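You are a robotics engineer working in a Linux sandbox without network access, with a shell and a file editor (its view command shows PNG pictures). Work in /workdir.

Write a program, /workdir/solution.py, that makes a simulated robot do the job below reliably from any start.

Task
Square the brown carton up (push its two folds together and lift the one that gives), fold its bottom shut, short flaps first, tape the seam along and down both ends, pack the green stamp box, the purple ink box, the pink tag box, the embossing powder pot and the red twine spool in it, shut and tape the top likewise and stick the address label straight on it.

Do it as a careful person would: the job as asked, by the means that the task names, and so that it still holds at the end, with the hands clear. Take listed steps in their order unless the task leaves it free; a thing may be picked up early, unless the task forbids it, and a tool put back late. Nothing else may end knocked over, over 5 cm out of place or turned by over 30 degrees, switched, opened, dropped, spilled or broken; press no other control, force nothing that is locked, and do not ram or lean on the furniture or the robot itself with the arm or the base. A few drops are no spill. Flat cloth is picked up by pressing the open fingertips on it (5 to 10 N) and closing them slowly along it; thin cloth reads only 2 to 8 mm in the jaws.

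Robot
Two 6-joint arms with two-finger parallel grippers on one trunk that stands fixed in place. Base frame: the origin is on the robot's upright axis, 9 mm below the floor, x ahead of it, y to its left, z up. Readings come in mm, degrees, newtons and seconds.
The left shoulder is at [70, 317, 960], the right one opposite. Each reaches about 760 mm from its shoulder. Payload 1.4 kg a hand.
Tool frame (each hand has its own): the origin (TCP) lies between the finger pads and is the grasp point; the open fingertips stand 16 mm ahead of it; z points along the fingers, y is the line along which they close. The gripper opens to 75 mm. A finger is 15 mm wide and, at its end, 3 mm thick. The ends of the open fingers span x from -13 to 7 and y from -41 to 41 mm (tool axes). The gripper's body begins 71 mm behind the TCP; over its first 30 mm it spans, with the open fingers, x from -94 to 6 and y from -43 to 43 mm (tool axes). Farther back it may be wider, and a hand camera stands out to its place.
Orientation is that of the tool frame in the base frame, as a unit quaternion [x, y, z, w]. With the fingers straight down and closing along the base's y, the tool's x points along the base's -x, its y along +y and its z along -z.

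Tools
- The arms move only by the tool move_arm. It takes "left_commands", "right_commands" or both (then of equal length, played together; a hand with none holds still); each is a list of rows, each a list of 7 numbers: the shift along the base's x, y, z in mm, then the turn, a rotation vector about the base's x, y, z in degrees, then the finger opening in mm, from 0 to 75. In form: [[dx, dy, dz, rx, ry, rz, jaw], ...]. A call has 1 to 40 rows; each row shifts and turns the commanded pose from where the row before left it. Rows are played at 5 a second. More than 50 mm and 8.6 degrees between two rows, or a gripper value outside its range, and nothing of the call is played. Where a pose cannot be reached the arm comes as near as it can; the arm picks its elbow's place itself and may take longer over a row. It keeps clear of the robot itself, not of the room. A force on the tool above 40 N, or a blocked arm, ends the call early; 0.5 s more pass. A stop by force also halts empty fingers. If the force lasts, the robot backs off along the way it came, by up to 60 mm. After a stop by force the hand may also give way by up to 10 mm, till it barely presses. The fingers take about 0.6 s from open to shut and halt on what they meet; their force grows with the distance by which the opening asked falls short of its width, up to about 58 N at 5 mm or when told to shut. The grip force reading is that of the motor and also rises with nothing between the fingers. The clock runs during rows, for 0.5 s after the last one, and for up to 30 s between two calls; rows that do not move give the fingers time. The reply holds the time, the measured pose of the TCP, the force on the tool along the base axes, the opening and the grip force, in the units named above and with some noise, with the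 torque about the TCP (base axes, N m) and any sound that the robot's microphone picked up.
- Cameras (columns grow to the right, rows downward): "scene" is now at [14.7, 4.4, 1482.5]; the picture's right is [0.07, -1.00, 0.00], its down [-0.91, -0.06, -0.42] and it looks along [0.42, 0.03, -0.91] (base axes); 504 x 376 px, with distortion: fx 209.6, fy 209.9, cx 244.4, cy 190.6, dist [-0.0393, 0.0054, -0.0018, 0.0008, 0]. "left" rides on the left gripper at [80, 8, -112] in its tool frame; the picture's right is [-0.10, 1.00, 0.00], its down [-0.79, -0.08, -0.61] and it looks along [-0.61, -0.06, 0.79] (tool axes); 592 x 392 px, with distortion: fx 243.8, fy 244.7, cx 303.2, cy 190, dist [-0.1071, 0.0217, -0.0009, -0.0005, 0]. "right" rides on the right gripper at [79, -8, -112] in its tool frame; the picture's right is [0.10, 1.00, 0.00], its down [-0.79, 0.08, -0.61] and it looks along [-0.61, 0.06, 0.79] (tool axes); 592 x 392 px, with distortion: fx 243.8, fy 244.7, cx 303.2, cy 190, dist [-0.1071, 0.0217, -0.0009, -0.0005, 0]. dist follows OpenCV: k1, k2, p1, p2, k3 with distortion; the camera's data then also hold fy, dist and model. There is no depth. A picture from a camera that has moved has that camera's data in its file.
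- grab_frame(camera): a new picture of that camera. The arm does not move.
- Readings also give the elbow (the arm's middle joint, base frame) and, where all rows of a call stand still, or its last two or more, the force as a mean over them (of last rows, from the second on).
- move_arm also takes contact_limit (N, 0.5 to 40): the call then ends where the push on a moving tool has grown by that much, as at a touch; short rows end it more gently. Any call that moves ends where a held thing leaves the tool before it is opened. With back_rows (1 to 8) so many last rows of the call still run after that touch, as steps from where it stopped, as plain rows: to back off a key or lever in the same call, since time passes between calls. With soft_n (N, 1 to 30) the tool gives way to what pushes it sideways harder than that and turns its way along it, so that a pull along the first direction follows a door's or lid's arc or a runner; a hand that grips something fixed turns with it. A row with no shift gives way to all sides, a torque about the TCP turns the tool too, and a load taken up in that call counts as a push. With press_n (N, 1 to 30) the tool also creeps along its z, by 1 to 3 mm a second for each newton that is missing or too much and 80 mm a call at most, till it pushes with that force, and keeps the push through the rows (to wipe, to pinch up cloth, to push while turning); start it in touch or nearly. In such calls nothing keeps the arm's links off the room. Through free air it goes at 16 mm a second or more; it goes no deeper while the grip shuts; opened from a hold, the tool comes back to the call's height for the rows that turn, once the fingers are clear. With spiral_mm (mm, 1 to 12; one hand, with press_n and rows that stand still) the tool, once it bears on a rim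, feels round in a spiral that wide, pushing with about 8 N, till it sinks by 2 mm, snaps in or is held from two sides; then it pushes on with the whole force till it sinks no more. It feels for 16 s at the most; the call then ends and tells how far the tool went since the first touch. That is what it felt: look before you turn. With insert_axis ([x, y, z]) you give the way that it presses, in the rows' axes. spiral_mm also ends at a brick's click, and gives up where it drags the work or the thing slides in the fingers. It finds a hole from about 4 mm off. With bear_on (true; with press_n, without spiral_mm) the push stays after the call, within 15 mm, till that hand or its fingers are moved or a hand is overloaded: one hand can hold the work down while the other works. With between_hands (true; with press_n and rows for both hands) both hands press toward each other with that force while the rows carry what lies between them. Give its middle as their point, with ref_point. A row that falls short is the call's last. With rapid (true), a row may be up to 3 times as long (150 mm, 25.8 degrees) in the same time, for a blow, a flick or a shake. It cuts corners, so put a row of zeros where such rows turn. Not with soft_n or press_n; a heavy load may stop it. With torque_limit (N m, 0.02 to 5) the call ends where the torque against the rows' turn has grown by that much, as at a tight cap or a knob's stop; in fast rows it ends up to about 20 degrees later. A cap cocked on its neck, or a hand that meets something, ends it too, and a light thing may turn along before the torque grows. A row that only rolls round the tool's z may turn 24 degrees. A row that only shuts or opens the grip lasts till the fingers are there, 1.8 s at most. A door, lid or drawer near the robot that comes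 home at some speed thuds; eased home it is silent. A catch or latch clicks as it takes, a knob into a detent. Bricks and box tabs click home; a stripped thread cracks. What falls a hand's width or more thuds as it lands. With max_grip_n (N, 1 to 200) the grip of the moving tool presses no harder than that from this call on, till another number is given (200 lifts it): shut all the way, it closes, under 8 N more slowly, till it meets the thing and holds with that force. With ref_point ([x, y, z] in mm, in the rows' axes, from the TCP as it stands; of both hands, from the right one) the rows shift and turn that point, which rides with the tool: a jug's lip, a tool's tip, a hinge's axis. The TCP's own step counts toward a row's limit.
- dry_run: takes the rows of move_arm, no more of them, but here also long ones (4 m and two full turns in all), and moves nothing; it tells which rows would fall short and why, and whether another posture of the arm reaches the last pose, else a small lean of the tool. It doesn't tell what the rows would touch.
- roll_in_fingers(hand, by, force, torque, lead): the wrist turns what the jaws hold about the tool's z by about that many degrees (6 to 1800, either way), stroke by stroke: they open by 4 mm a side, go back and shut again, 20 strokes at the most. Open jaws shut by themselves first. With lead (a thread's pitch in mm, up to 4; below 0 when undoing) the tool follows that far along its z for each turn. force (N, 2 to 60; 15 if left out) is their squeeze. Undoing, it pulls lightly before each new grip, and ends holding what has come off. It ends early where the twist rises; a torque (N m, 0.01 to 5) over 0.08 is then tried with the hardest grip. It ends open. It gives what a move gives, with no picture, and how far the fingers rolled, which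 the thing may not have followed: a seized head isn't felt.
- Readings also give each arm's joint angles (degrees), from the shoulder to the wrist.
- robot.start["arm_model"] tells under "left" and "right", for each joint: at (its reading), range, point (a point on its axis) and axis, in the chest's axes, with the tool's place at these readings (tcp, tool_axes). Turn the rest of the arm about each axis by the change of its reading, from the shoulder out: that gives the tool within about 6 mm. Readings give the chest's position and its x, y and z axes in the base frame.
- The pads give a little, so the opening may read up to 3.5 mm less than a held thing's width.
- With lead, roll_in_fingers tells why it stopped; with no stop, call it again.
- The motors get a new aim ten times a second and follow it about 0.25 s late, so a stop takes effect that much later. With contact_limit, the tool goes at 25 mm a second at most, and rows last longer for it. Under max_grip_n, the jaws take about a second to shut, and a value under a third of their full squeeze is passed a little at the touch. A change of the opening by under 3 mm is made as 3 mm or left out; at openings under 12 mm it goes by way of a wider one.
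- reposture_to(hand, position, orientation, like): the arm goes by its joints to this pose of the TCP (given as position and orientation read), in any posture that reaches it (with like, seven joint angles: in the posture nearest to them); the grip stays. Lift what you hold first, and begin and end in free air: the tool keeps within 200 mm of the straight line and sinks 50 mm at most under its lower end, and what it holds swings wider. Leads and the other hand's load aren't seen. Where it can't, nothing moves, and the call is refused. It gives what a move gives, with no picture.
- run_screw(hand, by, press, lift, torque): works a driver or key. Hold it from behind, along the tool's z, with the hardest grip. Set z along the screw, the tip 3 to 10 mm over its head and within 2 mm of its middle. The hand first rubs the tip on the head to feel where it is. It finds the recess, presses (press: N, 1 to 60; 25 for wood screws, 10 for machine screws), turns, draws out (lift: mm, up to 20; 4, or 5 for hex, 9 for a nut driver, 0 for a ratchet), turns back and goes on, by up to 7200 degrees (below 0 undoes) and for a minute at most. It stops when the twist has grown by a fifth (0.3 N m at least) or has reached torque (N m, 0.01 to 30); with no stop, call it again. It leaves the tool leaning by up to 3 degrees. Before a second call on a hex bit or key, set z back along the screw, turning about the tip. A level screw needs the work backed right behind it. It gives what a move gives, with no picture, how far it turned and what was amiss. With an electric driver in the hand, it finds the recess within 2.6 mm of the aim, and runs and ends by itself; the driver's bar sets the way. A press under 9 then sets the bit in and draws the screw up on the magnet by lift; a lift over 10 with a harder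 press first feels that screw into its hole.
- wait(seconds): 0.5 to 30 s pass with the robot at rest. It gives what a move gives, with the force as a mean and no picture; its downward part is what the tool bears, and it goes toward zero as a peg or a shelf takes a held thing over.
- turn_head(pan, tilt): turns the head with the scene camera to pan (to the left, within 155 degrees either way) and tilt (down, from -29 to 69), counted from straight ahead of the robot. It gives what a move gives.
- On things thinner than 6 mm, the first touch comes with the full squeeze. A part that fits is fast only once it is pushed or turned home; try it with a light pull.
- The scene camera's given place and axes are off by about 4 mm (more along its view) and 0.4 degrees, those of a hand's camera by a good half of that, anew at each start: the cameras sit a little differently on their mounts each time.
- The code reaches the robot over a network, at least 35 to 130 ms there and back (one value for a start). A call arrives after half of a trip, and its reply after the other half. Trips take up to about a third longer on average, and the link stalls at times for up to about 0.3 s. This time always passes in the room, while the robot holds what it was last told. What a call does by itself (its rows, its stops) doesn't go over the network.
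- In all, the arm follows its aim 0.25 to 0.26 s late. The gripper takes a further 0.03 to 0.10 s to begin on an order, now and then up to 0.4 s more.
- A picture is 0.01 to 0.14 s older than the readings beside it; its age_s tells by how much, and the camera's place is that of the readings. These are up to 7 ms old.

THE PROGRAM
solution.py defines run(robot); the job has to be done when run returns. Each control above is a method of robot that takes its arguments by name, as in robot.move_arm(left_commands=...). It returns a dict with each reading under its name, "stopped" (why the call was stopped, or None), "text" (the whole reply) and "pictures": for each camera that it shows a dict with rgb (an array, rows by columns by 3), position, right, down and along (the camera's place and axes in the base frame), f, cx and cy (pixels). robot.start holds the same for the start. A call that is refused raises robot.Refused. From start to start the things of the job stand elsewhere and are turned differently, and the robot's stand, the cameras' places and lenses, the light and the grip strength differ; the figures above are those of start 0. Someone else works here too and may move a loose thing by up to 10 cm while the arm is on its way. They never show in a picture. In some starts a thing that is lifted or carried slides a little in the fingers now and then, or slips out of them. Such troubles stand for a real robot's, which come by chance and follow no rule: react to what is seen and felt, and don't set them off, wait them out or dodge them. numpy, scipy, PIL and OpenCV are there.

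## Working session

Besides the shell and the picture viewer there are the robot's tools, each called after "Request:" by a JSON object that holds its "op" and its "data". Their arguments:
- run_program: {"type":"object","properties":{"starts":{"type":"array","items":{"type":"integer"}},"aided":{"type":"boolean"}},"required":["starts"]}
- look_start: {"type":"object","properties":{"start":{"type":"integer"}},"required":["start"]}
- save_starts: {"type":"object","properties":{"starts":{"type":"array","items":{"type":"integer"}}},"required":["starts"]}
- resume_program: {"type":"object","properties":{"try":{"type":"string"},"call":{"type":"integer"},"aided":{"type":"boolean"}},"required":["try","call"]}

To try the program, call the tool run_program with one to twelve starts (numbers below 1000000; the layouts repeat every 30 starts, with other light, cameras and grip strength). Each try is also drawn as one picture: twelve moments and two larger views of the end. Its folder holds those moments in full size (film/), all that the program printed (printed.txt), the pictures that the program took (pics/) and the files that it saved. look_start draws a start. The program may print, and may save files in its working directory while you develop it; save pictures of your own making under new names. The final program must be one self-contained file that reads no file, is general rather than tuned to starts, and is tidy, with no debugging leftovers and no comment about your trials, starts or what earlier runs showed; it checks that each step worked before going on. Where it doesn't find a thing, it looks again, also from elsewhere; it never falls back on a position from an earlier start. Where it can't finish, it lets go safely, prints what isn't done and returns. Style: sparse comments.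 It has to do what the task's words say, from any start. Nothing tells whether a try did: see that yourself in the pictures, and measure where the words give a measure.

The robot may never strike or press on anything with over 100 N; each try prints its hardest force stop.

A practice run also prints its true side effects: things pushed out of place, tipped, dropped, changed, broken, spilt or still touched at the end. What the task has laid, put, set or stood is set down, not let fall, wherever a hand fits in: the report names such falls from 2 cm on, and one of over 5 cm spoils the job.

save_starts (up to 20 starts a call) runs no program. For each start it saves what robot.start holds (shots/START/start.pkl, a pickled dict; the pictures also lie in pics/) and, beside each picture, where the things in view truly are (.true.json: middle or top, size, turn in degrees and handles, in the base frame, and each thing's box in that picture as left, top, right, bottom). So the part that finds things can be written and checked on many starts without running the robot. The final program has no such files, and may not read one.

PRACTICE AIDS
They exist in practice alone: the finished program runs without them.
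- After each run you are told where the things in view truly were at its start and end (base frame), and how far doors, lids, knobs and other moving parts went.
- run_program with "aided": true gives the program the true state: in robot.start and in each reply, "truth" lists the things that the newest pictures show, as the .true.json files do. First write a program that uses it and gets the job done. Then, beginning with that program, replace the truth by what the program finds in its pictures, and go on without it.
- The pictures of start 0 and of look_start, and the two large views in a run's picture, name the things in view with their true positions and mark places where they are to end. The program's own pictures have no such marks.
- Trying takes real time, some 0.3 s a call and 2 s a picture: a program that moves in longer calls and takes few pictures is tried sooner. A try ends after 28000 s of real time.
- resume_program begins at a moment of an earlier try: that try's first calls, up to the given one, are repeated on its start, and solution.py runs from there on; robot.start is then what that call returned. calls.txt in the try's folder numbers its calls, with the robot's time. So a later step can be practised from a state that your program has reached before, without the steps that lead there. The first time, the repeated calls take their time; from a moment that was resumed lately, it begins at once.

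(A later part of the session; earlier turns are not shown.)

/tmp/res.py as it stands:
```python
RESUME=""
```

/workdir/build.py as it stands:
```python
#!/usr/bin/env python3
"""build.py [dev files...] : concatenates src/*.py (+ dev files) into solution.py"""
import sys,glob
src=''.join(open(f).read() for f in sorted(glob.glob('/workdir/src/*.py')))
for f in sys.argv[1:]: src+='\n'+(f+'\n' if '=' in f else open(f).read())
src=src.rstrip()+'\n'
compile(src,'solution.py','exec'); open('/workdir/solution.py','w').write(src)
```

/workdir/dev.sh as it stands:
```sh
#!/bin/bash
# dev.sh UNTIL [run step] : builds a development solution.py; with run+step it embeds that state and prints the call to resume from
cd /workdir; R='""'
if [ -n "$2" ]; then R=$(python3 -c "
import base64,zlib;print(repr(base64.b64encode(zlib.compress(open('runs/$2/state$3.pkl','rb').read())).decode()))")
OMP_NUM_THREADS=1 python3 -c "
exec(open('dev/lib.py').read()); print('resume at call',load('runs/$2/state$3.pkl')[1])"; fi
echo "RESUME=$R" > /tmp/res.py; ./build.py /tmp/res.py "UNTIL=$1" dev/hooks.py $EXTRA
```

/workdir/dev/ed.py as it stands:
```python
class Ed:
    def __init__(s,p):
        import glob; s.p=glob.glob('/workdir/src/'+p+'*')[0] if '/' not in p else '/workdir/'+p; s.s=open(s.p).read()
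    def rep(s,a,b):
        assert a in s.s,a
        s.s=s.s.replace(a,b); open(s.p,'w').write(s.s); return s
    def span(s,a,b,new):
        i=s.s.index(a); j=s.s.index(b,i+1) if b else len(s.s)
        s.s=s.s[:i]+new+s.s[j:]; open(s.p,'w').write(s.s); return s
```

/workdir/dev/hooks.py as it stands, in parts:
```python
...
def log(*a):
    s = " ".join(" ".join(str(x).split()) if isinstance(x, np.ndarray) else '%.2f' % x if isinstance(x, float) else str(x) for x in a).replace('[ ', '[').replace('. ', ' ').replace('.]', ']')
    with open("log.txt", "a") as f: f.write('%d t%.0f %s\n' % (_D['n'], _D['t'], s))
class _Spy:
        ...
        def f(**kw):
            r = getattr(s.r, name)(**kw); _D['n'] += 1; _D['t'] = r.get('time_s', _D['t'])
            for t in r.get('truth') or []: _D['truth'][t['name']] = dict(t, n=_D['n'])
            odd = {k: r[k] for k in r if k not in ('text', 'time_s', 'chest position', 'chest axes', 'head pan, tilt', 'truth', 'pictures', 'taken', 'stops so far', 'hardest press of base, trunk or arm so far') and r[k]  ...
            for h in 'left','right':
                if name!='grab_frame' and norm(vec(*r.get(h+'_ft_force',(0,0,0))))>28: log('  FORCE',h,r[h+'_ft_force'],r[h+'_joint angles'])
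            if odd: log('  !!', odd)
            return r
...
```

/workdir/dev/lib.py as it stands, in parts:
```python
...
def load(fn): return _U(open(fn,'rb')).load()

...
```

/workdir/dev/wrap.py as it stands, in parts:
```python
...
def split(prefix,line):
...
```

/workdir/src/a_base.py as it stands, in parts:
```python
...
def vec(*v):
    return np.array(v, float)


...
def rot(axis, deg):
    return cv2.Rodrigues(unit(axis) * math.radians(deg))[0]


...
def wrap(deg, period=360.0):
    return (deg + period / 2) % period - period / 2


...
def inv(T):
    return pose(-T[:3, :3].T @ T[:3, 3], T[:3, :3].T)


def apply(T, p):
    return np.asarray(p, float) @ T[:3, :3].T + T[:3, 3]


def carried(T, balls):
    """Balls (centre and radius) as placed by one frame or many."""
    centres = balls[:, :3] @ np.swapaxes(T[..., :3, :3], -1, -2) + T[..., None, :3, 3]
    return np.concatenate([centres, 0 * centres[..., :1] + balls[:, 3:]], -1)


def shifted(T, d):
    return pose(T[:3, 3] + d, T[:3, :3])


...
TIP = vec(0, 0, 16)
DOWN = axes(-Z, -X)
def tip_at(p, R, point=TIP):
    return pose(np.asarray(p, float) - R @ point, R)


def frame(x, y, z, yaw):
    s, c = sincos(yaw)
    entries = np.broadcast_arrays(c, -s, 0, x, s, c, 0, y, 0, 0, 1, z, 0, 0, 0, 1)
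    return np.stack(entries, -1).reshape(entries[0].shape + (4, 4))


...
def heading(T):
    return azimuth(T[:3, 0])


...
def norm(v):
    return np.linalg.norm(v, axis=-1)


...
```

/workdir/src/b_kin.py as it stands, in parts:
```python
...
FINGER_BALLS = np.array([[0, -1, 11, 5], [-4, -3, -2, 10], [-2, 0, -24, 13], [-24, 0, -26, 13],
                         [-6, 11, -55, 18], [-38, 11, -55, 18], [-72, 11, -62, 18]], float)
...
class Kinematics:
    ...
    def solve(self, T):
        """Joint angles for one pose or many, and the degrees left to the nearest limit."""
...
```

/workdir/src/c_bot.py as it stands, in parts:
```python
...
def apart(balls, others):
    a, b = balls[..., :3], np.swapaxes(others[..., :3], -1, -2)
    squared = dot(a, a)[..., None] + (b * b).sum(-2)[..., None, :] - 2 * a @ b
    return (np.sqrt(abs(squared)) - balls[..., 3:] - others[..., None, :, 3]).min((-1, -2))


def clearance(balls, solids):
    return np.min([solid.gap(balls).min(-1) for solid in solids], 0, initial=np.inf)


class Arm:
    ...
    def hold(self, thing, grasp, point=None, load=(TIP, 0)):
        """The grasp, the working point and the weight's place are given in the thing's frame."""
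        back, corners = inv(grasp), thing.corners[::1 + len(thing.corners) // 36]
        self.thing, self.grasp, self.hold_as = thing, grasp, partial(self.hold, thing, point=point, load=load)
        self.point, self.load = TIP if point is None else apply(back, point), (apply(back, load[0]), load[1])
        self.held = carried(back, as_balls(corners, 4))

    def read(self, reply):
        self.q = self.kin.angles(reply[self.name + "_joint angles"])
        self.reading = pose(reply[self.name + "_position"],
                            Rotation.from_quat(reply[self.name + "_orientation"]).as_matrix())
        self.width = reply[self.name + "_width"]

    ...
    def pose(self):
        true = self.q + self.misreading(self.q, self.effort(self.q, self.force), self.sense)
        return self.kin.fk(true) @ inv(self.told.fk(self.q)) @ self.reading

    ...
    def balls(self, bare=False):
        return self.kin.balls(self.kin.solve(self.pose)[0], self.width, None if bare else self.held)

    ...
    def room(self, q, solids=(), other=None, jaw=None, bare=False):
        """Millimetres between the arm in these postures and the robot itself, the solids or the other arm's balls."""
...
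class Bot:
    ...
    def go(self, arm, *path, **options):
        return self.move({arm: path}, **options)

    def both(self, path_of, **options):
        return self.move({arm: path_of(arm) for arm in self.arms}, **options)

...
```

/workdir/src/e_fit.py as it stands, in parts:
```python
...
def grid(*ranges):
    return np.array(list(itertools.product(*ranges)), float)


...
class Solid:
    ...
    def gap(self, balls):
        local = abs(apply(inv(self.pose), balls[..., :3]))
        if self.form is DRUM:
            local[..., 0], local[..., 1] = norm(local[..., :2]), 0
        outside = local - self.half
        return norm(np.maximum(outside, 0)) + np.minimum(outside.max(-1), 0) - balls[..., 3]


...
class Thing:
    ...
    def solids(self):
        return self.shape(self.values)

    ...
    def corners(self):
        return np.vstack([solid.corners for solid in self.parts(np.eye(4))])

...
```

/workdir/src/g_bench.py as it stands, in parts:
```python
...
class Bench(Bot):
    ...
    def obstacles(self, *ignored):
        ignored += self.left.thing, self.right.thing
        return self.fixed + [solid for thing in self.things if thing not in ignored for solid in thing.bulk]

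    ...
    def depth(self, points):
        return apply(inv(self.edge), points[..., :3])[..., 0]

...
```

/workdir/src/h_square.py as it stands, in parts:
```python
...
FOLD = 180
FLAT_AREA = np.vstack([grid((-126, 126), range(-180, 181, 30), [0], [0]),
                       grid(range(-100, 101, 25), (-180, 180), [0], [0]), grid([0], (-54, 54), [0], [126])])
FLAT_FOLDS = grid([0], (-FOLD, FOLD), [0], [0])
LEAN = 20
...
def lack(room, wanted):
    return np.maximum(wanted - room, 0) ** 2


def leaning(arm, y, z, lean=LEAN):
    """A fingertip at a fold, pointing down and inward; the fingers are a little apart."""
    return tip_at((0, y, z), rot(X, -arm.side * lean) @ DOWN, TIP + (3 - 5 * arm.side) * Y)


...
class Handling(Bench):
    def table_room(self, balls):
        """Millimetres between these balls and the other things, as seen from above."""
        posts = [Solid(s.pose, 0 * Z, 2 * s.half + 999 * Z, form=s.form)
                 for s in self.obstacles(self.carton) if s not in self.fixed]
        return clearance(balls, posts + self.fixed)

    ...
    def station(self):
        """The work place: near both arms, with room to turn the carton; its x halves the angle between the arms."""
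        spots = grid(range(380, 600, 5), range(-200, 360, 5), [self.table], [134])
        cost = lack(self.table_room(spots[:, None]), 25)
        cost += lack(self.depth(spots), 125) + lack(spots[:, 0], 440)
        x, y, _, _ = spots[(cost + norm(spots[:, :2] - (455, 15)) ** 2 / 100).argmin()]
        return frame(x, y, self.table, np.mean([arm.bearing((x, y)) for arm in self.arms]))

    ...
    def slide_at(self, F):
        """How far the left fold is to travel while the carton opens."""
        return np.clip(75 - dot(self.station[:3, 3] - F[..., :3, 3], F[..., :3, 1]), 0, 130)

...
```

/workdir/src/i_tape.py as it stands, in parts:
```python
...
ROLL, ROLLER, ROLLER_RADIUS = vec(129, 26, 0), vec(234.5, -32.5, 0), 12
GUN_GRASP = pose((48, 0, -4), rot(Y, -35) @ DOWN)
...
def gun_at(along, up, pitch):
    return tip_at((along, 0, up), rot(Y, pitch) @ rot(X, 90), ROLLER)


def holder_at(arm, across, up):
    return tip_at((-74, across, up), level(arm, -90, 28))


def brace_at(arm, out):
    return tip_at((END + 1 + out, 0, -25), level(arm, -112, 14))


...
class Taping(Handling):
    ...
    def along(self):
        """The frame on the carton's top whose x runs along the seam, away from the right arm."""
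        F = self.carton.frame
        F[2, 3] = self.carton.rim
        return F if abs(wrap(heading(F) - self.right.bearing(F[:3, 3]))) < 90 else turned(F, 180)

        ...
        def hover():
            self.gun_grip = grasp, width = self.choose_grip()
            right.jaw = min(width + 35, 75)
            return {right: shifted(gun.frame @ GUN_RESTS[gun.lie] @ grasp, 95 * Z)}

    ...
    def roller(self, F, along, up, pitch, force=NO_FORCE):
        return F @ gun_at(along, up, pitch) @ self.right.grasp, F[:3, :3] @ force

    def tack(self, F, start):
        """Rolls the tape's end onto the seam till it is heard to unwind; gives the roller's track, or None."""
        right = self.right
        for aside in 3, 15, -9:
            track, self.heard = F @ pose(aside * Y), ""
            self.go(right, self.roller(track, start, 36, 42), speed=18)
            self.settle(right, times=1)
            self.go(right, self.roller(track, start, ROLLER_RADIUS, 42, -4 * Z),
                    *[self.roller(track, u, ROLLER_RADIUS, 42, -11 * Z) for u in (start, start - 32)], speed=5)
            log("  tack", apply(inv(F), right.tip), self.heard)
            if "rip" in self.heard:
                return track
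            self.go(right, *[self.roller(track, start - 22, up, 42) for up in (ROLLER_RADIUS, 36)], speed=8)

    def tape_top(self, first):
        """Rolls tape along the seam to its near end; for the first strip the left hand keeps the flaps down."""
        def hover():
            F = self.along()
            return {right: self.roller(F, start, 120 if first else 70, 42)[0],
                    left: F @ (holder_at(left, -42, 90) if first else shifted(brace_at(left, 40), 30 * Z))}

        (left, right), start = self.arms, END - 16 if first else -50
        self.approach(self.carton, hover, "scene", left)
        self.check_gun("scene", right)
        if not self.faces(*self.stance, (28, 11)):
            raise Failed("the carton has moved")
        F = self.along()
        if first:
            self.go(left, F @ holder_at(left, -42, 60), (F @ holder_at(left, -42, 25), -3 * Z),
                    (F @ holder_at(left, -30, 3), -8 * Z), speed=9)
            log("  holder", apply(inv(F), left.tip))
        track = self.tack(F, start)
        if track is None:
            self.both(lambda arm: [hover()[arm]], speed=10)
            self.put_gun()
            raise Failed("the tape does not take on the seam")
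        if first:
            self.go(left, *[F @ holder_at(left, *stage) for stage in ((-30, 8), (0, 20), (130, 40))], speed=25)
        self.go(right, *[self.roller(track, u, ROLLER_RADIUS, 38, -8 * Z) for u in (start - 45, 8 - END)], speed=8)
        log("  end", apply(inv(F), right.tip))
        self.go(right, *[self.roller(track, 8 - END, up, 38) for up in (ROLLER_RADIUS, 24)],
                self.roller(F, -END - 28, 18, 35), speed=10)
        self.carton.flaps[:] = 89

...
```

```bash
cd /workdir && for d in runs/094_* runs/088_* runs/085_* runs/076_* runs/073_*; do echo "${d:5:3}${d:14} $(grep ' touch ' $d/log.txt | awk '{printf "(%.1f %.1f %.1f) ", $4,$5,$6}')"; done | paste - - ; python3 - <<'EOF'
import cv2,numpy as np,glob
fs=sorted(glob.glob('/workdir/runs/094_start169/film/*.png'))
print(cv2.imread(fs[5]).shape)
print([f.split('/')[-1] for f in sorted(glob.glob('/workdir/runs/094_start169/pics/*.png'))][40:70])
EOF
sed -n 80,125p runs/094_start169/calls.txt | tr '\n' ';'
```

```text
094159 (-1.6 -0.2 8.6) 	094160 (-1.0 0.3 9.8) 
094161 (-0.0 0.1 9.5) 	094162 (0.3 0.1 9.0) 
094163 (-1.5 -0.4 8.7) 	094164 (-0.5 -2.9 8.6) 
094165 (0.3 0.2 9.3) 	094166 (0.0 -0.7 8.6) 
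094167 (-2.5 -2.5 8.2) 	094168 (-1.3 -1.9 9.0) 
094169 (-1.4 4.5 -8.2) 	094170 (-0.9 0.2 9.4) 
088156 (-0.6 -0.7 7.7) 	088157 (-0.9 0.4 9.9) 
085137 (-1.7 -2.8 8.8) 	085138 (-1.2 -1.8 8.5) 
085139 (-1.2 -0.1 9.0) 	085140 (-0.5 0.0 8.5) 
085141 (-1.0 -1.6 8.2) 	085142 (-1.1 -0.7 8.8) 
085143 (0.1 1.0 7.3) 	085144 (1.0 2.0 5.5) 
085145 (0.7 0.2 8.0) 	085146 (-1.4 -1.1 9.0) 
07647 (-2.7 -1.3 8.4) 	07656 (-1.2 -1.7 7.9) 
07691 (0.7 0.9 9.7) 	07692 (-1.6 -0.9 8.4) 
07693 (-0.4 -0.3 9.1) 	07694 (-0.8 -2.5 8.3) 
07695 (-1.2 -0.2 8.8) 	07696 (0.0 0.1 9.0) 
07327 (-1.0 0.0 8.8) 	07342 (-0.3 -0.2 8.2) 
07343 (-0.7 -0.8 8.6) 	07347 (-2.1 -1.4 8.8) 
07350 (-0.8 -0.0 9.5) 	07351 (-1.1 -1.0 8.3) 
07353 (-0.3 -0.4 9.5) 	07354 (8.7 2.5 -44.7) (0.8 1.5 4.5) (0.9 2.0 6.1) (0.9 -11.8 3.7) (1.0 5.3 3.4) (1.1 4.0 3.4) (1.1 5.5 3.4) 
07355 (0.6 0.6 7.5) 	07356 (-1.6 -2.8 7.5) 
(400, 640, 3)
['067_left.png', '068_right.png', '071_scene.png', '072_left.png', '073_right.png', '078_scene.png', '079_left.png', '080_right.png', '083_scene.png', '084_left.png', '085_right.png', '090_scene.png', '091_left.png', '092_right.png', '094_scene.png', '095_left.png', '096_right.png', '104_scene.png', '105_left.png', '106_right.png', '109_scene.png', '110_left.png', '111_right.png', '116_scene.png', '117_left.png', '118_right.png', '120_scene.png', '121_left.png', '122_right.png', '127_scene.png']
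80 124.3 s move_arm;81 124.5 s grab_frame;82 124.6 s grab_frame;83 124.8 s grab_frame;84 127.3 s move_arm;85 128.4 s move_arm;86 129.8 s move_arm;87 131.6 s move_arm;88 133.8 s move_arm;89 136.9 s move_arm;90 137.1 s grab_frame;91 137.2 s grab_frame;92 137.4 s grab_frame;93 148.2 s move_arm;94 148.3 s grab_frame;95 148.5 s grab_frame;96 148.7 s grab_frame;97 151.3 s move_arm;98 157.5 s move_arm;99 159.8 s move_arm;100 159.9 s grab_frame;101 160.1 s grab_frame;102 160.2 s grab_frame;103 165.2 s move_arm;104 165.4 s grab_frame;105 165.6 s grab_frame;106 165.8 s grab_frame;107 168.3 s move_arm;108 174.4 s move_arm;109 176.7 s move_arm;110 176.8 s grab_frame;111 177.0 s grab_frame;112 177.2 s grab_frame;113 182.5 s move_arm;114 182.7 s grab_frame;115 182.8 s grab_frame;116 183.0 s grab_frame;117 185.4 s move_arm;118 186.3 s move_arm;119 187.6 s move_arm;120 189.3 s move_arm;121 192.4 s move_arm;122 192.6 s grab_frame;123 192.8 s grab_frame;124 192.9 s grab_frame;125 202.8 s move_arm;
```

```bash
cd /workdir && python3 - <<'EOF'
import cv2,numpy as np,glob
d='/workdir/runs/094_start169/'
fs=sorted(glob.glob(d+'film/*.png'))
ims=[cv2.resize(cv2.imread(f)[130:330,170:490],(592,392),interpolation=cv2.INTER_CUBIC) for f in (fs[5],fs[10])]
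ims+=[cv2.imread(d+'pics/092_right.png'),cv2.resize(cv2.imread(d+'pics/090_scene.png')[110:290,120:392],(592,392),interpolation=cv2.INTER_CUBIC)]
cv2.imwrite('/workdir/v/m.png',np.vstack([np.hstack(ims[:2]),np.hstack(ims[2:])]))
EOF
grep -v miss runs/094_start169/log.txt | head -14 | cut -c1-170; grep -v miss runs/085_start139/log.txt | head -22 | cut -c1-170
```

```text
0 t0 STEP 0 look at the bench
59 t56   sightings 3455 4312
59 t56   cal [-0 0.6 -0.3 -0.9 -0.2 0.9] [0.2 -0 0.1 -3.1 -1.7 2.8]
59 t56   fit carton ok 0.71 [349.9 99.6 739.4 -105.9] d [-110.1 19.6 -0.6 -15.9] [325.0, 184.0, 818.0] -106 
59 t56   fit tape gun ok 0.75 [342 -164.9 765.5 1.8] d [71.7 35.8 -2.8 1.8] 
59 t56   fit label feeder ok 0.60 [394.9 -318.7 816.2 -17.4] d [4.6 42 0.9 -17.4] 
59 t56   fit tray ok 0.73 [455.8 460.9 740.2 -3 ] d [105.5 11.5 0.9 -3 ] 
59 t56   fit purple ink box ok 0.63 [422.3 471.1 744.9 -3.2] d [-33.6 10.2 -1.4 -0.2] [([418.0, 472.0, 759.0], -3.0)]
59 t56   fit pink tag box ok 0.68 [417.4 381.5 744.7 -2.9] d [-38.4 -79.3 -1.5 0.2] [([414.0, 382.0, 757.0], -3.0)]
59 t56   fit embossing powder pot ok 0.73 [506.5 513 742.7 -3 ] d [50.7 52.1 -3.5 0 ] [([502.0, 514.0, 765.0], -3.0)]
59 t56   fit red twine spool ok 0.55 [501.7 417.7 746 -3 ] d [45.8 -43.1 -0.2 -0 ] [([498.0, 419.0, 766.0], -3.0)]
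59 t56   fit green stamp box ok 0.61 [427.2 559.6 744.1 -3.3] d [-28.7 98.7 -2.1 -0.3] [([423.0, 560.0, 761.0], -3.0)]
59 t56 STEP 1 square the carton up
63 t90   fit carton ok 0.67 [350.4 100.1 739.8 -105.7] d [0.1 0.7 0.5 0.2] [325.0, 184.0, 818.0] -106 LW=2
0 t0 STEP 0 look at the bench
59 t52   sightings 3329 4152
59 t52   cal [-0 0.6 -0.2 -1 -0.3 0.9] [0.3 0.1 0.1 -3.1 -1.7 2.8]
59 t52   fit carton ok 0.73 [341.1 102.3 732.8 -105.9] d [-118.9 22.3 -7.2 -15.9] [325.0, 184.0, 810.0] -106 
59 t52   fit tape gun ok 0.73 [334.3 -163 756 2 ] d [70.8 35.7 -2.6 2 ] 
59 t52   fit label feeder ok 0.60 [388 -315.8 805.7 -17.2] d [4.4 42.9 -0 -17.2] 
59 t52   fit tray ok 0.76 [449.1 463.2 730.3 -3 ] d [105.6 11.9 0.6 -3 ] 
59 t52   fit purple ink box ok 0.66 [415.6 473.2 735.1 -3.4] d [-33.5 10.1 -1.2 -0.4] [([418.0, 472.0, 750.0], -3.0)]
59 t52   fit pink tag box ok 0.73 [410.9 383.4 735 -3 ] d [-38.2 -79.7 -1.3 -0.1] [([414.0, 382.0, 748.0], -3.0)]
59 t52   fit embossing powder pot ok 0.71 [499.7 514.5 733.6 -3 ] d [50.6 51.4 -2.8 -0 ] [([502.0, 514.0, 756.0], -3.0)]
59 t52   fit red twine spool ok 0.57 [495.4 420.2 735.7 -3 ] d [46.3 -43 -0.6 -0 ] [([498.0, 419.0, 757.0], -3.0)]
59 t52   fit green stamp box ok 0.66 [420.4 561.6 734.7 -3.6] d [-28.7 98.4 -1.6 -0.7] [([423.0, 560.0, 752.0], -3.0)]
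59 t52 STEP 1 square the carton up
63 t84   fit carton ok 0.69 [343.6 101.9 729.6 -105.8] d [0.1 0.6 -0.1 0.1] [325.0, 184.0, 810.0] -106 LW=2
69 t94   fit carton ok 0.70 [390.9 118.3 729.2 -102.5] d [-9.1 3.3 -0.5 -0.5] [368.0, 200.0, 810.0] -102 LW=2
73 t99   fit carton ok 0.69 [390.4 118.2 729.1 -102.5] d [-0.4 -0.1 -0.1 -0.1] [368.0, 200.0, 810.0] -102 LW=2
79 t109   fit carton ok 0.68 [398.7 116 729.3 -102.2] d [-1.3 1 -0.3 -0.2] [376.0, 197.0, 810.0] -102 LW=2
83 t114   fit carton ok 0.72 [398.3 116.7 729.1 -102.2] d [-0.5 0.7 -0.2 0.1] [376.0, 197.0, 810.0] -102 LW=2
87 t121   touch -1.23 -0.12 9.01 3.20 15.60
88 t125   squeezed 19.70 9.89 3.20 15.20
89 t128   bend 36 [0 184.7 0.3] [-3.3 -152.5 93.2] 24.05
90 t132   bend 90 [-1.3 78.9 1.8] [-0.6 -129.7 146.2] 120.12
```

View /workdir/v/m.png

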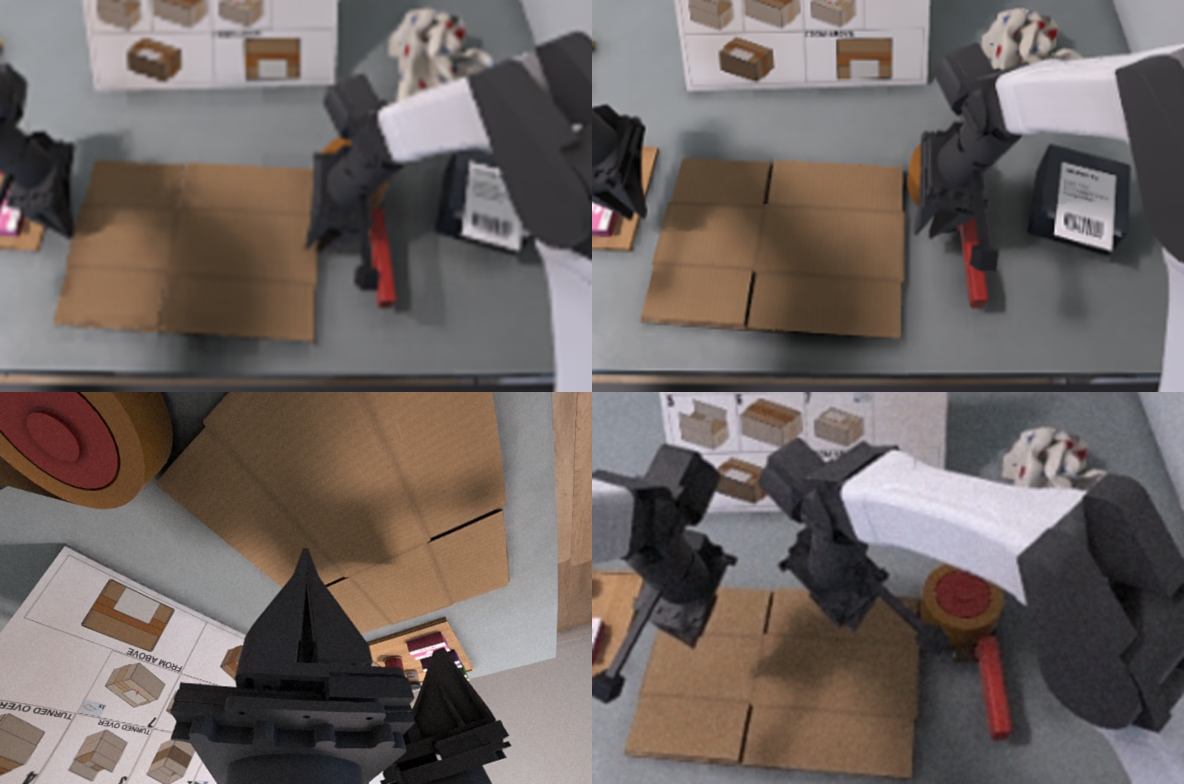

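```bash
cd /workdir && grep -n -A14 "^def gun_shape" src/f_things.py; cat > dev/t82.py <<'EOF'
exec(open('/workdir/dev/lib.py').read())
def rooms(job,places):
    F=frame(places[...,0],places[...,1],job.table,places[...,2]); solids=job.obstacles(job.carton); r=[job.table_room(carried(F,FLAT_AREA)), job.depth(F[:,:3,3])-55, job.depth(carried(F,FLAT_FOLDS)).min(-1)-40]
    tube = F[:, :3, 3] + (75 - job.slide_at(F))[:, None] * F[:, :3, 1]
    for arm in job.arms:
        q,m=arm.kin.solve(F@leaning(arm,arm.side*(FOLD+9),5)); r+=[arm.room(q,solids,jaw=8-8*arm.side),2*m,(tube + 110 * arm.side * F[:, :3, 1])[:, 0] - 365]
    return np.array(r).T
for d in sorted(glob.glob('runs/094_*')+glob.glob('runs/088_*')+glob.glob('runs/085_*')):
    job=load(d+'/state1.pkl')[0]; L=open(d+'/log.txt').read().split(' touch ')
    l=[l for l in L[0].splitlines() if 'fit carton' in l]; v=np.array(l[-1].split('[')[1].split(']')[0].split(),float)
    p=vec(v[0],v[1],wrap(v[3]+90)); print(d[14:],int(d[14:])%30,'drags',(len(l)-2)//2,p.round(),'st',job.station[:2,3],'%d'%heading(job.station),rooms(job,p[None])[0].round().astype(int),L[1].split()[:3])
EOF
OMP_NUM_THREADS=1 python3 dev/t82.py
```

```text
24:def gun_shape(T):
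25-    """About the middle of the handle; x toward the roller, y toward the roll."""
26-    return [Solid(T, (5, 0, 0), (130, 21, 35), "red"), Solid(T, (129, 26, 0), (110, 110, 48), "amber", DRUM),
27-            Solid(T, (129, 26, 0), (75, 75, 50), "red", DRUM), Solid(T, (234.5, -32.5, 0), (24, 24, 52), None, DRUM),
28-            Solid(T, (110, 21, -27), (110, 70, 5), None), Solid(T, (200, -15, 0), (50, 30, 50), None)]
29-
30-
31-def toppled(shape, rest, T):
32-    return shape(T @ rest)
33-
34-
35-def label_shape(T):
36-    return [Solid(T, (0, 0, 0), (114, 76, 0.4), "white")]
37-
38-
137 17 drags 2 [450. 160.   7.] st [455.  75.] 6 [ 11 204 217  20  86  79   5  37 104] ['-1.67', '-2.78', '8.82']
138 18 drags 1 [ 451. -125.   -7.] st [460. -85.] -8 [ 12 213 215  31  63 104  18  91  78] ['-1.25', '-1.76', '8.50']
139 19 drags 2 [398. 117. -12.] st [445.  80.] 7 [ -4 144 123   5  72  51   2 115   5] ['-1.23', '-0.12', '9.01']
140 20 drags 1 [416. 124.  -5.] st [440.  60.] 4 [  6 111  93  22  86  56  11 125  37] ['-0.49', '0.00', '8.47']
141 21 drags 2 [ 500. -100.   -2.] st [490. -45.] -3 [ 19 214 212  52  39 141   3  65 134] ['-1.01', '-1.59', '8.22']
142 22 drags 3 [430.  81.  -8.] st [455.  15.] 1 [ 11  83  60  25  66  73  17 123  43] ['-1.09', '-0.69', '8.83']
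143 23 drags 3 [389. 149. -12.] st [440. 120.] 10 [ -6  99  47   6  67  44   5 117  -3] ['0.05', '0.99', '7.34']
144 24 drags 2 [417.  72.  20.] st [475.  30.] 3 [  8  21   8  12  83  32   5  51 109] ['1.04', '1.96', '5.48']
145 25 drags 2 [423. 184.   7.] st [450. 115.] 11 [14 62 53 51 89 51  2 76 78] ['0.65', '0.19', '7.97']
146 26 drags 1 [419.  80. -12.] st [450.  20.] 1 [  7 127  69  40  72  66  13 106  19] ['-1.40', '-1.14', '8.98']
156 6 drags 1 [434. 141.  -3.] st [455.  80.] 6 [  5  60  46  12  78  72  10 113  60] ['-0.63', '-0.70', '7.70']
157 7 drags 4 [404. 217.   7.] st [440. 160.] 14 [ 5 67 57 27 87 33 15 58 58] ['-0.92', '0.39', '9.92']
159 9 drags 1 [496. -37.  -0.] st [455.   0.] 0 [ 16 182 163  17  66 132   8  78 131] ['-1.57', '-0.20', '8.56']
160 10 drags 2 [410. 121. -10.] st [450.  60.] 6 [ 12  62  49  15  64  56   7 121  16] ['-1.03', '0.28', '9.84']
161 11 drags 1 [416.   2. -13.] st [455.  15.] 1 [  5  91  62  12  75  80   5 104  31] ['-0.00', '0.08', '9.46']
162 12 drags 2 [426. 139.   6.] st [450.  70.] 6 [14 56 59 23 98 54  3 92 79] ['0.27', '0.08', '8.96']
163 13 drags 2 [468. 108.   1.] st [475.  30.] 4 [ 22  74  64  27  68 102  11  96 105] ['-1.53', '-0.40', '8.65']
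164 14 drags 2 [518.  73.   4.] st [455.  25.] 2 [  6 245 260  11  68 149   5   5 162] ['-0.54', '-2.94', '8.58']
165 15 drags 1 [407.   7.  -8.] st [455.  15.] 1 [  1  49  56   5  90  59   4 108  29] ['0.26', '0.24', '9.29']
166 16 drags 1 [ 438. -120.   12.] st [440. -45.] -3 [  9 132  77  25 128  34  11  54  81] ['0.03', '-0.65', '8.64']
167 17 drags 2 [485. 160.   4.] st [455.  75.] 6 [ 10 234 238  17  70 117  13  18 130] ['-2.49', '-2.53', '8.15']
168 18 drags 1 [ 458. -125.   -8.] st [465. -85.] -8 [  9 216 221  35  52 113  19  91  84] ['-1.34', '-1.90', '8.97']
169 19 drags 2 [377. 110.  -5.] st [455.  80.] 7 [  2 115 117   7  94  19   0 120   1] ['-1.45', '4.55', '-8.18']
170 20 drags 1 [421. 130.  -5.] st [445.  65.] 5 [ 11 116  98  18  83  60  10 121  42] ['-0.93', '0.18', '9.38']
```

```bash
cd /workdir && cat > dev/t83.py <<'EOF'
exec(open('/workdir/dev/lib.py').read())
for d in ['094_start169','085_start139','085_start143','085_start144','085_start145','085_start141','094_start162','094_start165','094_start161','094_start160','073_start54']:
    d='runs/'+d
    job=load(d+'/state1.pkl')[0]; L=open(d+'/log.txt').read().split(' touch ')
    for k in range(len(L)-1):
        l=[l for l in L[k].splitlines() if 'fit carton' in l]; v=np.array(l[-1].split('[')[1].split(']')[0].split(),float)
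        if len(v)>4: continue
        F=frame(v[0],v[1],job.table,wrap(v[3]+90)); T=F@leaning(job.right,-190,6.4)
        fb=FINGER_BALLS+(0,8,0,0); B=carried(T,np.vstack([fb*(1,-1,1,1)]))
        g=np.array([s.gap(B) for s in job.gun.solids]).min(0)
        rim=apply(inv(T),job.gun.solids[1].corners[1::2]); rim=rim[np.argsort(rim[:,0])]; rim=rim[rim[:,1]>rim[:,1].mean()]
        print(d[14:],L[k+1].split()[1],g.round(),'rim y at x=-10..-90',np.interp([-10,-30,-50,-70,-90],rim[:,0],rim[:,1],left=np.nan,right=np.nan).round(),'z',rim[:,2].min().round(),rim[:,2].max().round())
EOF
OMP_NUM_THREADS=1 python3 dev/t83.py
```

```text
169 4.55 [31. 26. 32. 21. 13.  5.  1.] rim y at x=-10..-90 [nan nan nan 14. 28.] z -41.0 -22.0
139 -0.12 [34. 29. 38. 24. 21.  9.  3.] rim y at x=-10..-90 [nan nan nan 14. 31.] z -37.0 -19.0
143 0.99 [53. 44. 32. 25. 12.  5.  7.] rim y at x=-10..-90 [nan nan nan nan nan] z -28.0 -9.0
144 1.96 [38. 32. 18. 24.  6. 12.  7.] rim y at x=-10..-90 [ nan  nan  nan  nan -26.] z -54.0 -36.0
145 0.19 [58. 50. 43. 39. 22. 20.  3.] rim y at x=-10..-90 [nan nan nan nan -4.] z -46.0 -27.0
141 -1.59 [25. 21. 11. 29.  3. 32. 65.] rim y at x=-10..-90 [nan nan nan nan nan] z -52.0 -33.0
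162 0.08 [59. 51. 54. 40. 31. 27.  4.] rim y at x=-10..-90 [nan nan nan nan -4.] z -45.0 -27.0
165 0.24 [41. 33. 20. 20.  5.  5. 10.] rim y at x=-10..-90 [nan nan nan nan nan] z -42.0 -24.0
161 0.08 [46. 38. 25. 22.  7.  5.  9.] rim y at x=-10..-90 [nan nan nan nan nan] z -38.0 -20.0
160 0.28 [50. 42. 29. 28. 10. 10.  8.] rim y at x=-10..-90 [nan nan nan nan nan] z -44.0 -27.0
54 2.45 [48. 42. 28. 33. 11. 18.  7.] rim y at x=-10..-90 [ nan  nan  nan  nan -28.] z -57.0 -39.0
54 1.51 [45. 39. 25. 31.  9. 16. 11.] rim y at x=-10..-90 [ nan  nan  nan  nan -39.] z -58.0 -39.0
54 2.02 [43. 36. 22. 28.  7. 13. 14.] rim y at x=-10..-90 [ nan  nan  nan  nan -48.] z -56.0 -38.0
```

```bash
cd /workdir && cat > dev/t84.py <<'EOF'
exec(open('/workdir/dev/t82.py').read().split('for d in')[0])
SW={1:0,-1:0}
def leaning(arm, y, z, lean=LEAN):
    return tip_at((0, y, z), rot(Z,-arm.side*SW[arm.side]) @ rot(X, -arm.side * lean) @ DOWN, TIP + (3 - 5 * arm.side) * Y)
for d in ['094_start169','085_start139','085_start143','085_start144','085_start145','085_start141','094_start162','094_start165','094_start161','094_start160','094_start164','085_start137']:
    job=load('runs/'+d+'/state1.pkl')[0]; x,y,_=job.station[:3,3]
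    places=grid(x + np.arange(-90, 70, 15), y + np.arange(-140, 210, 7), range(-28, 37, 4)); out=d[9:]
    F=frame(places[...,0],places[...,1],job.table,places[...,2]); tube = F[:, :3, 3] + (75 - job.slide_at(F))[:, None] * F[:, :3, 1]
    c0=(norm(tube - job.station[:3, 3]) / 20) ** 2 + ((places[:, 2] - heading(job.station)) / 7) ** 2
    for sw in (0,0),(0,12),(12,12):
        SW[1],SW[-1]=sw; r=rooms(job,places); c=c0+lack(np.minimum(r[:,0],r[:,1]),12)+lack(r[:,2],12)+lack(r[:,3:],vec(12,16,12,12,16,12))@vec(2,1,1,2,1,1); i=c.argmin()
        out+=' | %4d %s area %d L %d R %d x %d'%(c[i],places[i].astype(int),r[i,0],r[i,3],r[i,6],min(r[i,5],r[i,8]))
    print(out)
EOF
OMP_NUM_THREADS=1 python3 dev/t84.py
```

```text
169 |  538 [380 108  -4] area 0 L 9 R 0 x 5 |  716 [380 108   0] area 7 L 9 R -6 x 15 |  707 [380 108   0] area 7 L 9 R -6 x 15
139 |  607 [400 115 -12] area -4 L 6 R 1 x 6 |  666 [415 122 -16] area -2 L 2 R 0 x 10 |  629 [415 122 -16] area -2 L 3 R 0 x 10
143 |  731 [395 148 -16] area -7 L 12 R 5 x -4 |  670 [395 148 -16] area -7 L 12 R 9 x -4 |  670 [395 148 -16] area -7 L 13 R 9 x -4
144 |  162 [415  72  20] area 8 L 12 R 4 x 31 |   85 [415  72  20] area 8 L 12 R 7 x 31 |   86 [415  72  20] area 8 L 11 R 7 x 31
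145 |    3 [420 185   4] area 12 L 51 R 12 x 51 |    5 [405 178   4] area 14 L 56 R 18 x 36 |    5 [405 178   4] area 14 L 65 R 18 x 36
141 |    0 [ 505 -101    0] area 14 L 50 R 13 x 140 |    0 [490 -94   0] area 11 L 38 R 11 x 125 |    0 [490 -94   0] area 11 L 42 R 11 x 125
162 |    2 [420 140   4] area 14 L 22 R 13 x 51 |    3 [420 140   0] area 13 L 18 R 20 x 55 |    3 [420 140   0] area 13 L 17 R 20 x 55
165 |  214 [395   8  -8] area 3 L 14 R 3 x 16 |  169 [395   8  -8] area 3 L 14 R 5 x 16 |  169 [395   8  -8] area 3 L 12 R 5 x 16
161 |   73 [410   8 -16] area 6 L 15 R 8 x 19 |   42 [410   8 -16] area 6 L 15 R 12 x 19 |   42 [410   8 -16] area 6 L 16 R 12 x 19
160 |   55 [405 123 -12] area 14 L 13 R 10 x 6 |   50 [405 123 -12] area 14 L 13 R 10 x 6 |   50 [405 123 -12] area 14 L 13 R 10 x 6
164 |  253 [515  74   4] area 8 L 9 R 4 x 145 |  547 [515  74   0] area 1 L 8 R 0 x 150 |  560 [500  67   4] area 20 L 14 R 0 x 130
137 |   11 [455 159   8] area 15 L 19 R 9 x 82 |   68 [455 159   4] area 7 L 33 R 7 x 86 |   68 [455 159   4] area 7 L 29 R 7 x 86
```

```bash
cd /workdir && sed -i 's/rot(Z,-arm.side\*SW\[arm.side\])/rot(Y,-SW[arm.side])/; s/(0,0),(0,12),(12,12)/(0,6),(0,10),(10,10)/' dev/t84.py && OMP_NUM_THREADS=1 python3 dev/t84.py
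```

```text
169 |  277 [380 108  -4] area 0 L 9 R 6 x 5 |  215 [380 108  -4] area 0 L 9 R 11 x 5 |  213 [380 108  -4] area 0 L 9 R 11 x 5
139 |  380 [385 115  -8] area 0 L 5 R 8 x 1 |  265 [385 115  -4] area 6 L 4 R 4 x 10 |  258 [385 115  -4] area 6 L 5 R 4 x 10
143 |  550 [380 148   8] area 7 L -1 R 4 x 4 |  503 [395 155   4] area 5 L -2 R 9 x 24 |  496 [380 148   8] area 7 L 0 R 5 x 4
144 |   83 [430  72  24] area 11 L 12 R 6 x 42 |   89 [430  79  24] area 4 L 9 R 9 x 42 |   50 [490  65 -20] area 6 L 61 R 11 x 74
145 |    2 [435 192   4] area 13 L 49 R 11 x 66 |    1 [435 185   8] area 15 L 49 R 11 x 62 |    1 [435 185   8] area 15 L 62 R 11 x 62
141 |    1 [505 -87   0] area 11 L 43 R 12 x 140 |    5 [490 -87   4] area 12 L 26 R 10 x 114 |    5 [490 -87   4] area 12 L 24 R 10 x 114
162 |    1 [420 133   8] area 12 L 27 R 12 x 47 |    0 [435 140   8] area 14 L 22 R 12 x 62 |    0 [435 140   8] area 14 L 29 R 12 x 62
165 |  208 [395   8  -8] area 3 L 14 R 4 x 16 |  134 [410 -13 -24] area 10 L 6 R 6 x 18 |   94 [425 -13 -28] area 6 L 11 R 7 x 26
161 |   43 [410   8 -16] area 6 L 15 R 11 x 19 |   30 [455   1  -8] area 7 L 31 R 9 x 76 |   22 [410 -13 -28] area 10 L 53 R 11 x 14
160 |   11 [405 130  -8] area 14 L 15 R 15 x 17 |    8 [405 123  -4] area 14 L 21 R 11 x 28 |    7 [420 123  -8] area 18 L 12 R 13 x 32
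164 |  111 [395  60  -8] area 4 L 13 R 7 x 11 |   40 [485  67  16] area 6 L 11 R 12 x 98 |   40 [485  67  16] area 6 L 12 R 12 x 98
137 |    2 [455 124  16] area 16 L 23 R 12 x 72 |    2 [470 138  12] area 19 L 24 R 12 x 93 |    2 [470 138  12] area 19 L 22 R 12 x 93
```

```bash
cd /workdir && python3 - <<'EOF'
exec(open('/workdir/dev/ed.py').read())
Ed('h_').rep('''    """A fingertip at a fold, pointing down and inward; the fingers are a little apart."""
    return tip_at((0, y, z), rot(X, -arm.side * lean) @ DOWN, TIP + (3 - 5 * arm.side) * Y)
''','''    """A fingertip at a fold, pointing down and inward; low down, the right hand also leans away from the tape gun."""
    back = np.interp(z, (30, 110), (10, 0)) * (arm.side < 0)
    return tip_at((0, y, z), rot(Y, -back) @ rot(X, -arm.side * lean) @ DOWN, TIP + (3 - 5 * arm.side) * Y)
''')
EOF
for s in 164 168; do grep -v -E "miss|fit" runs/094_start$s/log.txt | grep -B3 -A4 -m1 -E "stopped|force" | cut -c1-230; echo; done
```

```text
553 t1050   gauge 0.68 [0.7 -0.1 0.1 0.6 -0.1 -0.2]
559 t1057 STEP 9 stick the label on
559 t1057   swing 2 0.44
567 t1067   !! {'stopped': 'stopped in row 2 (right hand): the force on the tool passed its limit at 40 N (the readings are from after the stop); the commanded pose is now the measured one', 'stopped in row 2 (right hand)': 'the f
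573 t1075   gauge 0.47 [-1.6 -0.2 2.4 -0.2 -1.2 -0.8]
589 t1114   label [-0 -35.5 -0.3] 0.56

138 t261   clamp [-1.6 78.7 2.2] [0.1 -79.2 -0.9]
140 t263   shift gun [[1 -0.3 0 4.6] [0.3 1 0 -49.4] [0 0 1 0 ] [0 0 0 1 ]]
140 t263   grip 7 5.00
148 t277   !! {'stopped': 'stopped in row 6 (right hand): the force on the tool passed its limit at 40 N (the readings are from after the stop); the commanded pose is now the measured one', 'stopped in row 6 (right hand)': 'the fo
150 t277   gauge 0.62 [-2.6 -0.4 0.2 1 0.5 1.7]
150 t277   laying 0 [211.2 -446.4 768.4] [0 0 6.7] 0
153 t280   gauge 0.65 [-2.7 -0.1 2.8 -0.2 3.4 -0.2]
169 t300   gauge 0.64 [-2.3 -0.4 0.7 -0.7 0.4 1.3]
```

```bash
cd /workdir && cat > dev/t85.py <<'EOF'
exec(open('/workdir/dev/lib.py').read())
for d in ['094_start163','085_start144','085_start145','094_start167','094_start168','088_start157','094_start159']:
    job=load('runs/'+d+'/state4.pkl')[0]; left,right=job.arms; c=job.carton
    l=[l for l in open('runs/'+d+'/log.txt').read().split('STEP 4')[1].split(' gauge ')[0].splitlines() if 'fit carton' in l][-1]
    c.values=np.array(l.split('[')[1].split(']')[0].split(),float); F=job.along(); right.hold(job.gun,GUN_GRASP,ROLLER); out=d[9:]
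    lb=left.kin.balls(left.kin.solve(F@holder_at(left,-42,90))[0],0)
    for a,y,up,p in (92,0,36,42),(92,0,120,42),(50,-60,110,42),(50,-70,100,42),(60,-70,90,36),(60,-80,90,30),(70,-50,100,42):
        q,m=right.kin.solve(F@pose(y*Y)@gun_at(a,up,p)@GUN_GRASP); b=right.kin.balls(q,21,right.held)
        out+=' | q3 %d m %d arm %d c %d'%(q[2],m,apart(b,lb),clearance(b,c.bulk))
    print(out)
EOF
OMP_NUM_THREADS=1 python3 dev/t85.py
```

```text
163 | q3 66 m 25 arm -13 c 2 | q3 26 m 2 arm 14 c 45 | q3 32 m -1 arm 41 c 37 | q3 33 m -2 arm 45 c 31 | q3 58 m 18 arm 43 c 23 | q3 71 m 16 arm 50 c 30 | q3 32 m 4 arm 34 c 27
144 | q3 66 m 25 arm -13 c 0 | q3 27 m 2 arm 14 c 46 | q3 32 m -2 arm 41 c 36 | q3 32 m -4 arm 45 c 30 | q3 57 m 16 arm 43 c 22 | q3 70 m 16 arm 50 c 29 | q3 32 m 3 arm 34 c 26
145 | q3 51 m 18 arm -13 c -2 | q3 13 m -12 arm -2 c 37 | q3 13 m -4 arm 37 c 38 | q3 13 m -4 arm 42 c 34 | q3 49 m 16 arm 43 c 30 | q3 65 m 17 arm 50 c 37 | q3 13 m -6 arm 28 c 25
167 | q3 63 m 26 arm -13 c 0 | q3 13 m -1 arm 13 c 46 | q3 33 m 4 arm 41 c 52 | q3 34 m 4 arm 45 c 47 | q3 59 m 20 arm 43 c 39 | q3 72 m 17 arm 50 c 45 | q3 30 m 3 arm 34 c 40
168 | q3 90 m 26 arm -13 c -3 | q3 68 m 26 arm 14 c 49 | q3 69 m 12 arm 41 c 37 | q3 69 m 10 arm 45 c 31 | q3 83 m 19 arm 43 c 23 | q3 91 m 16 arm 50 c 30 | q3 70 m 19 arm 34 c 27
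157 | q3 58 m 22 arm -13 c -1 | q3 13 m -5 arm 8 c 42 | q3 49 m 16 arm 41 c 35 | q3 52 m 18 arm 45 c 29 | q3 69 m 30 arm 43 c 21 | q3 82 m 28 arm 50 c 28 | q3 43 m 11 arm 34 c 25
159 | q3 83 m 26 arm -13 c -2 | q3 59 m 26 arm 14 c 48 | q3 61 m 12 arm 41 c 36 | q3 61 m 11 arm 45 c 30 | q3 76 m 19 arm 43 c 21 | q3 86 m 16 arm 50 c 29 | q3 61 m 19 arm 34 c 26
```

```bash
cd /workdir && python3 - <<'EOF'
exec(open('/workdir/dev/ed.py').read())
Ed('i_').rep('''            return {right: self.roller(F, start, 120 if first else 70, 42)[0],
                    left: F @ (holder_at(left, -42, 90) if first else shifted(brace_at(left, 40), 30 * Z))}
''','''            if first:
                return {right: self.roller(F @ pose(-80 * Y), 60, 90, 30)[0], left: F @ holder_at(left, -42, 90)}
            return {right: self.roller(F, start, 70, 42)[0], left: F @ shifted(brace_at(left, 40), 30 * Z)}
''').rep('''            self.both(lambda arm: [hover()[arm]], speed=10)
''','''            for arm, T in hover().items():
                self.go(arm, T, speed=10)
''').rep("for aside in 3, 15, -9:","for aside in 4, 16, -8:")
EOF
grep -h " tack " runs/094_*/log.txt | sed 's/.*tack \[//' | awk '{printf "%s,%s%s ",int($1),int($2),($0~/rip/?"":"!")}'; echo
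./dev.sh 4
```

```text
74,-1 -76,0 77,-2 -80,0 77,-7 -77,-3 77,-1 -75,-2 77,-3 -76,0 77,-3 -77,0 77,-2 -78,0 75,-1 -79,1 74,-4 -81,0 75,-2 -84,2 77,-6 -77,0 76,-3 -79,1 72,-3 -77,0 75,-4 -77,0 78,-6 -77,-2 76,-5 -77,-2 75,-5 -80,0 75,0 -78,6 76,-6 -72,-4 76,-3 -78,-1 
```

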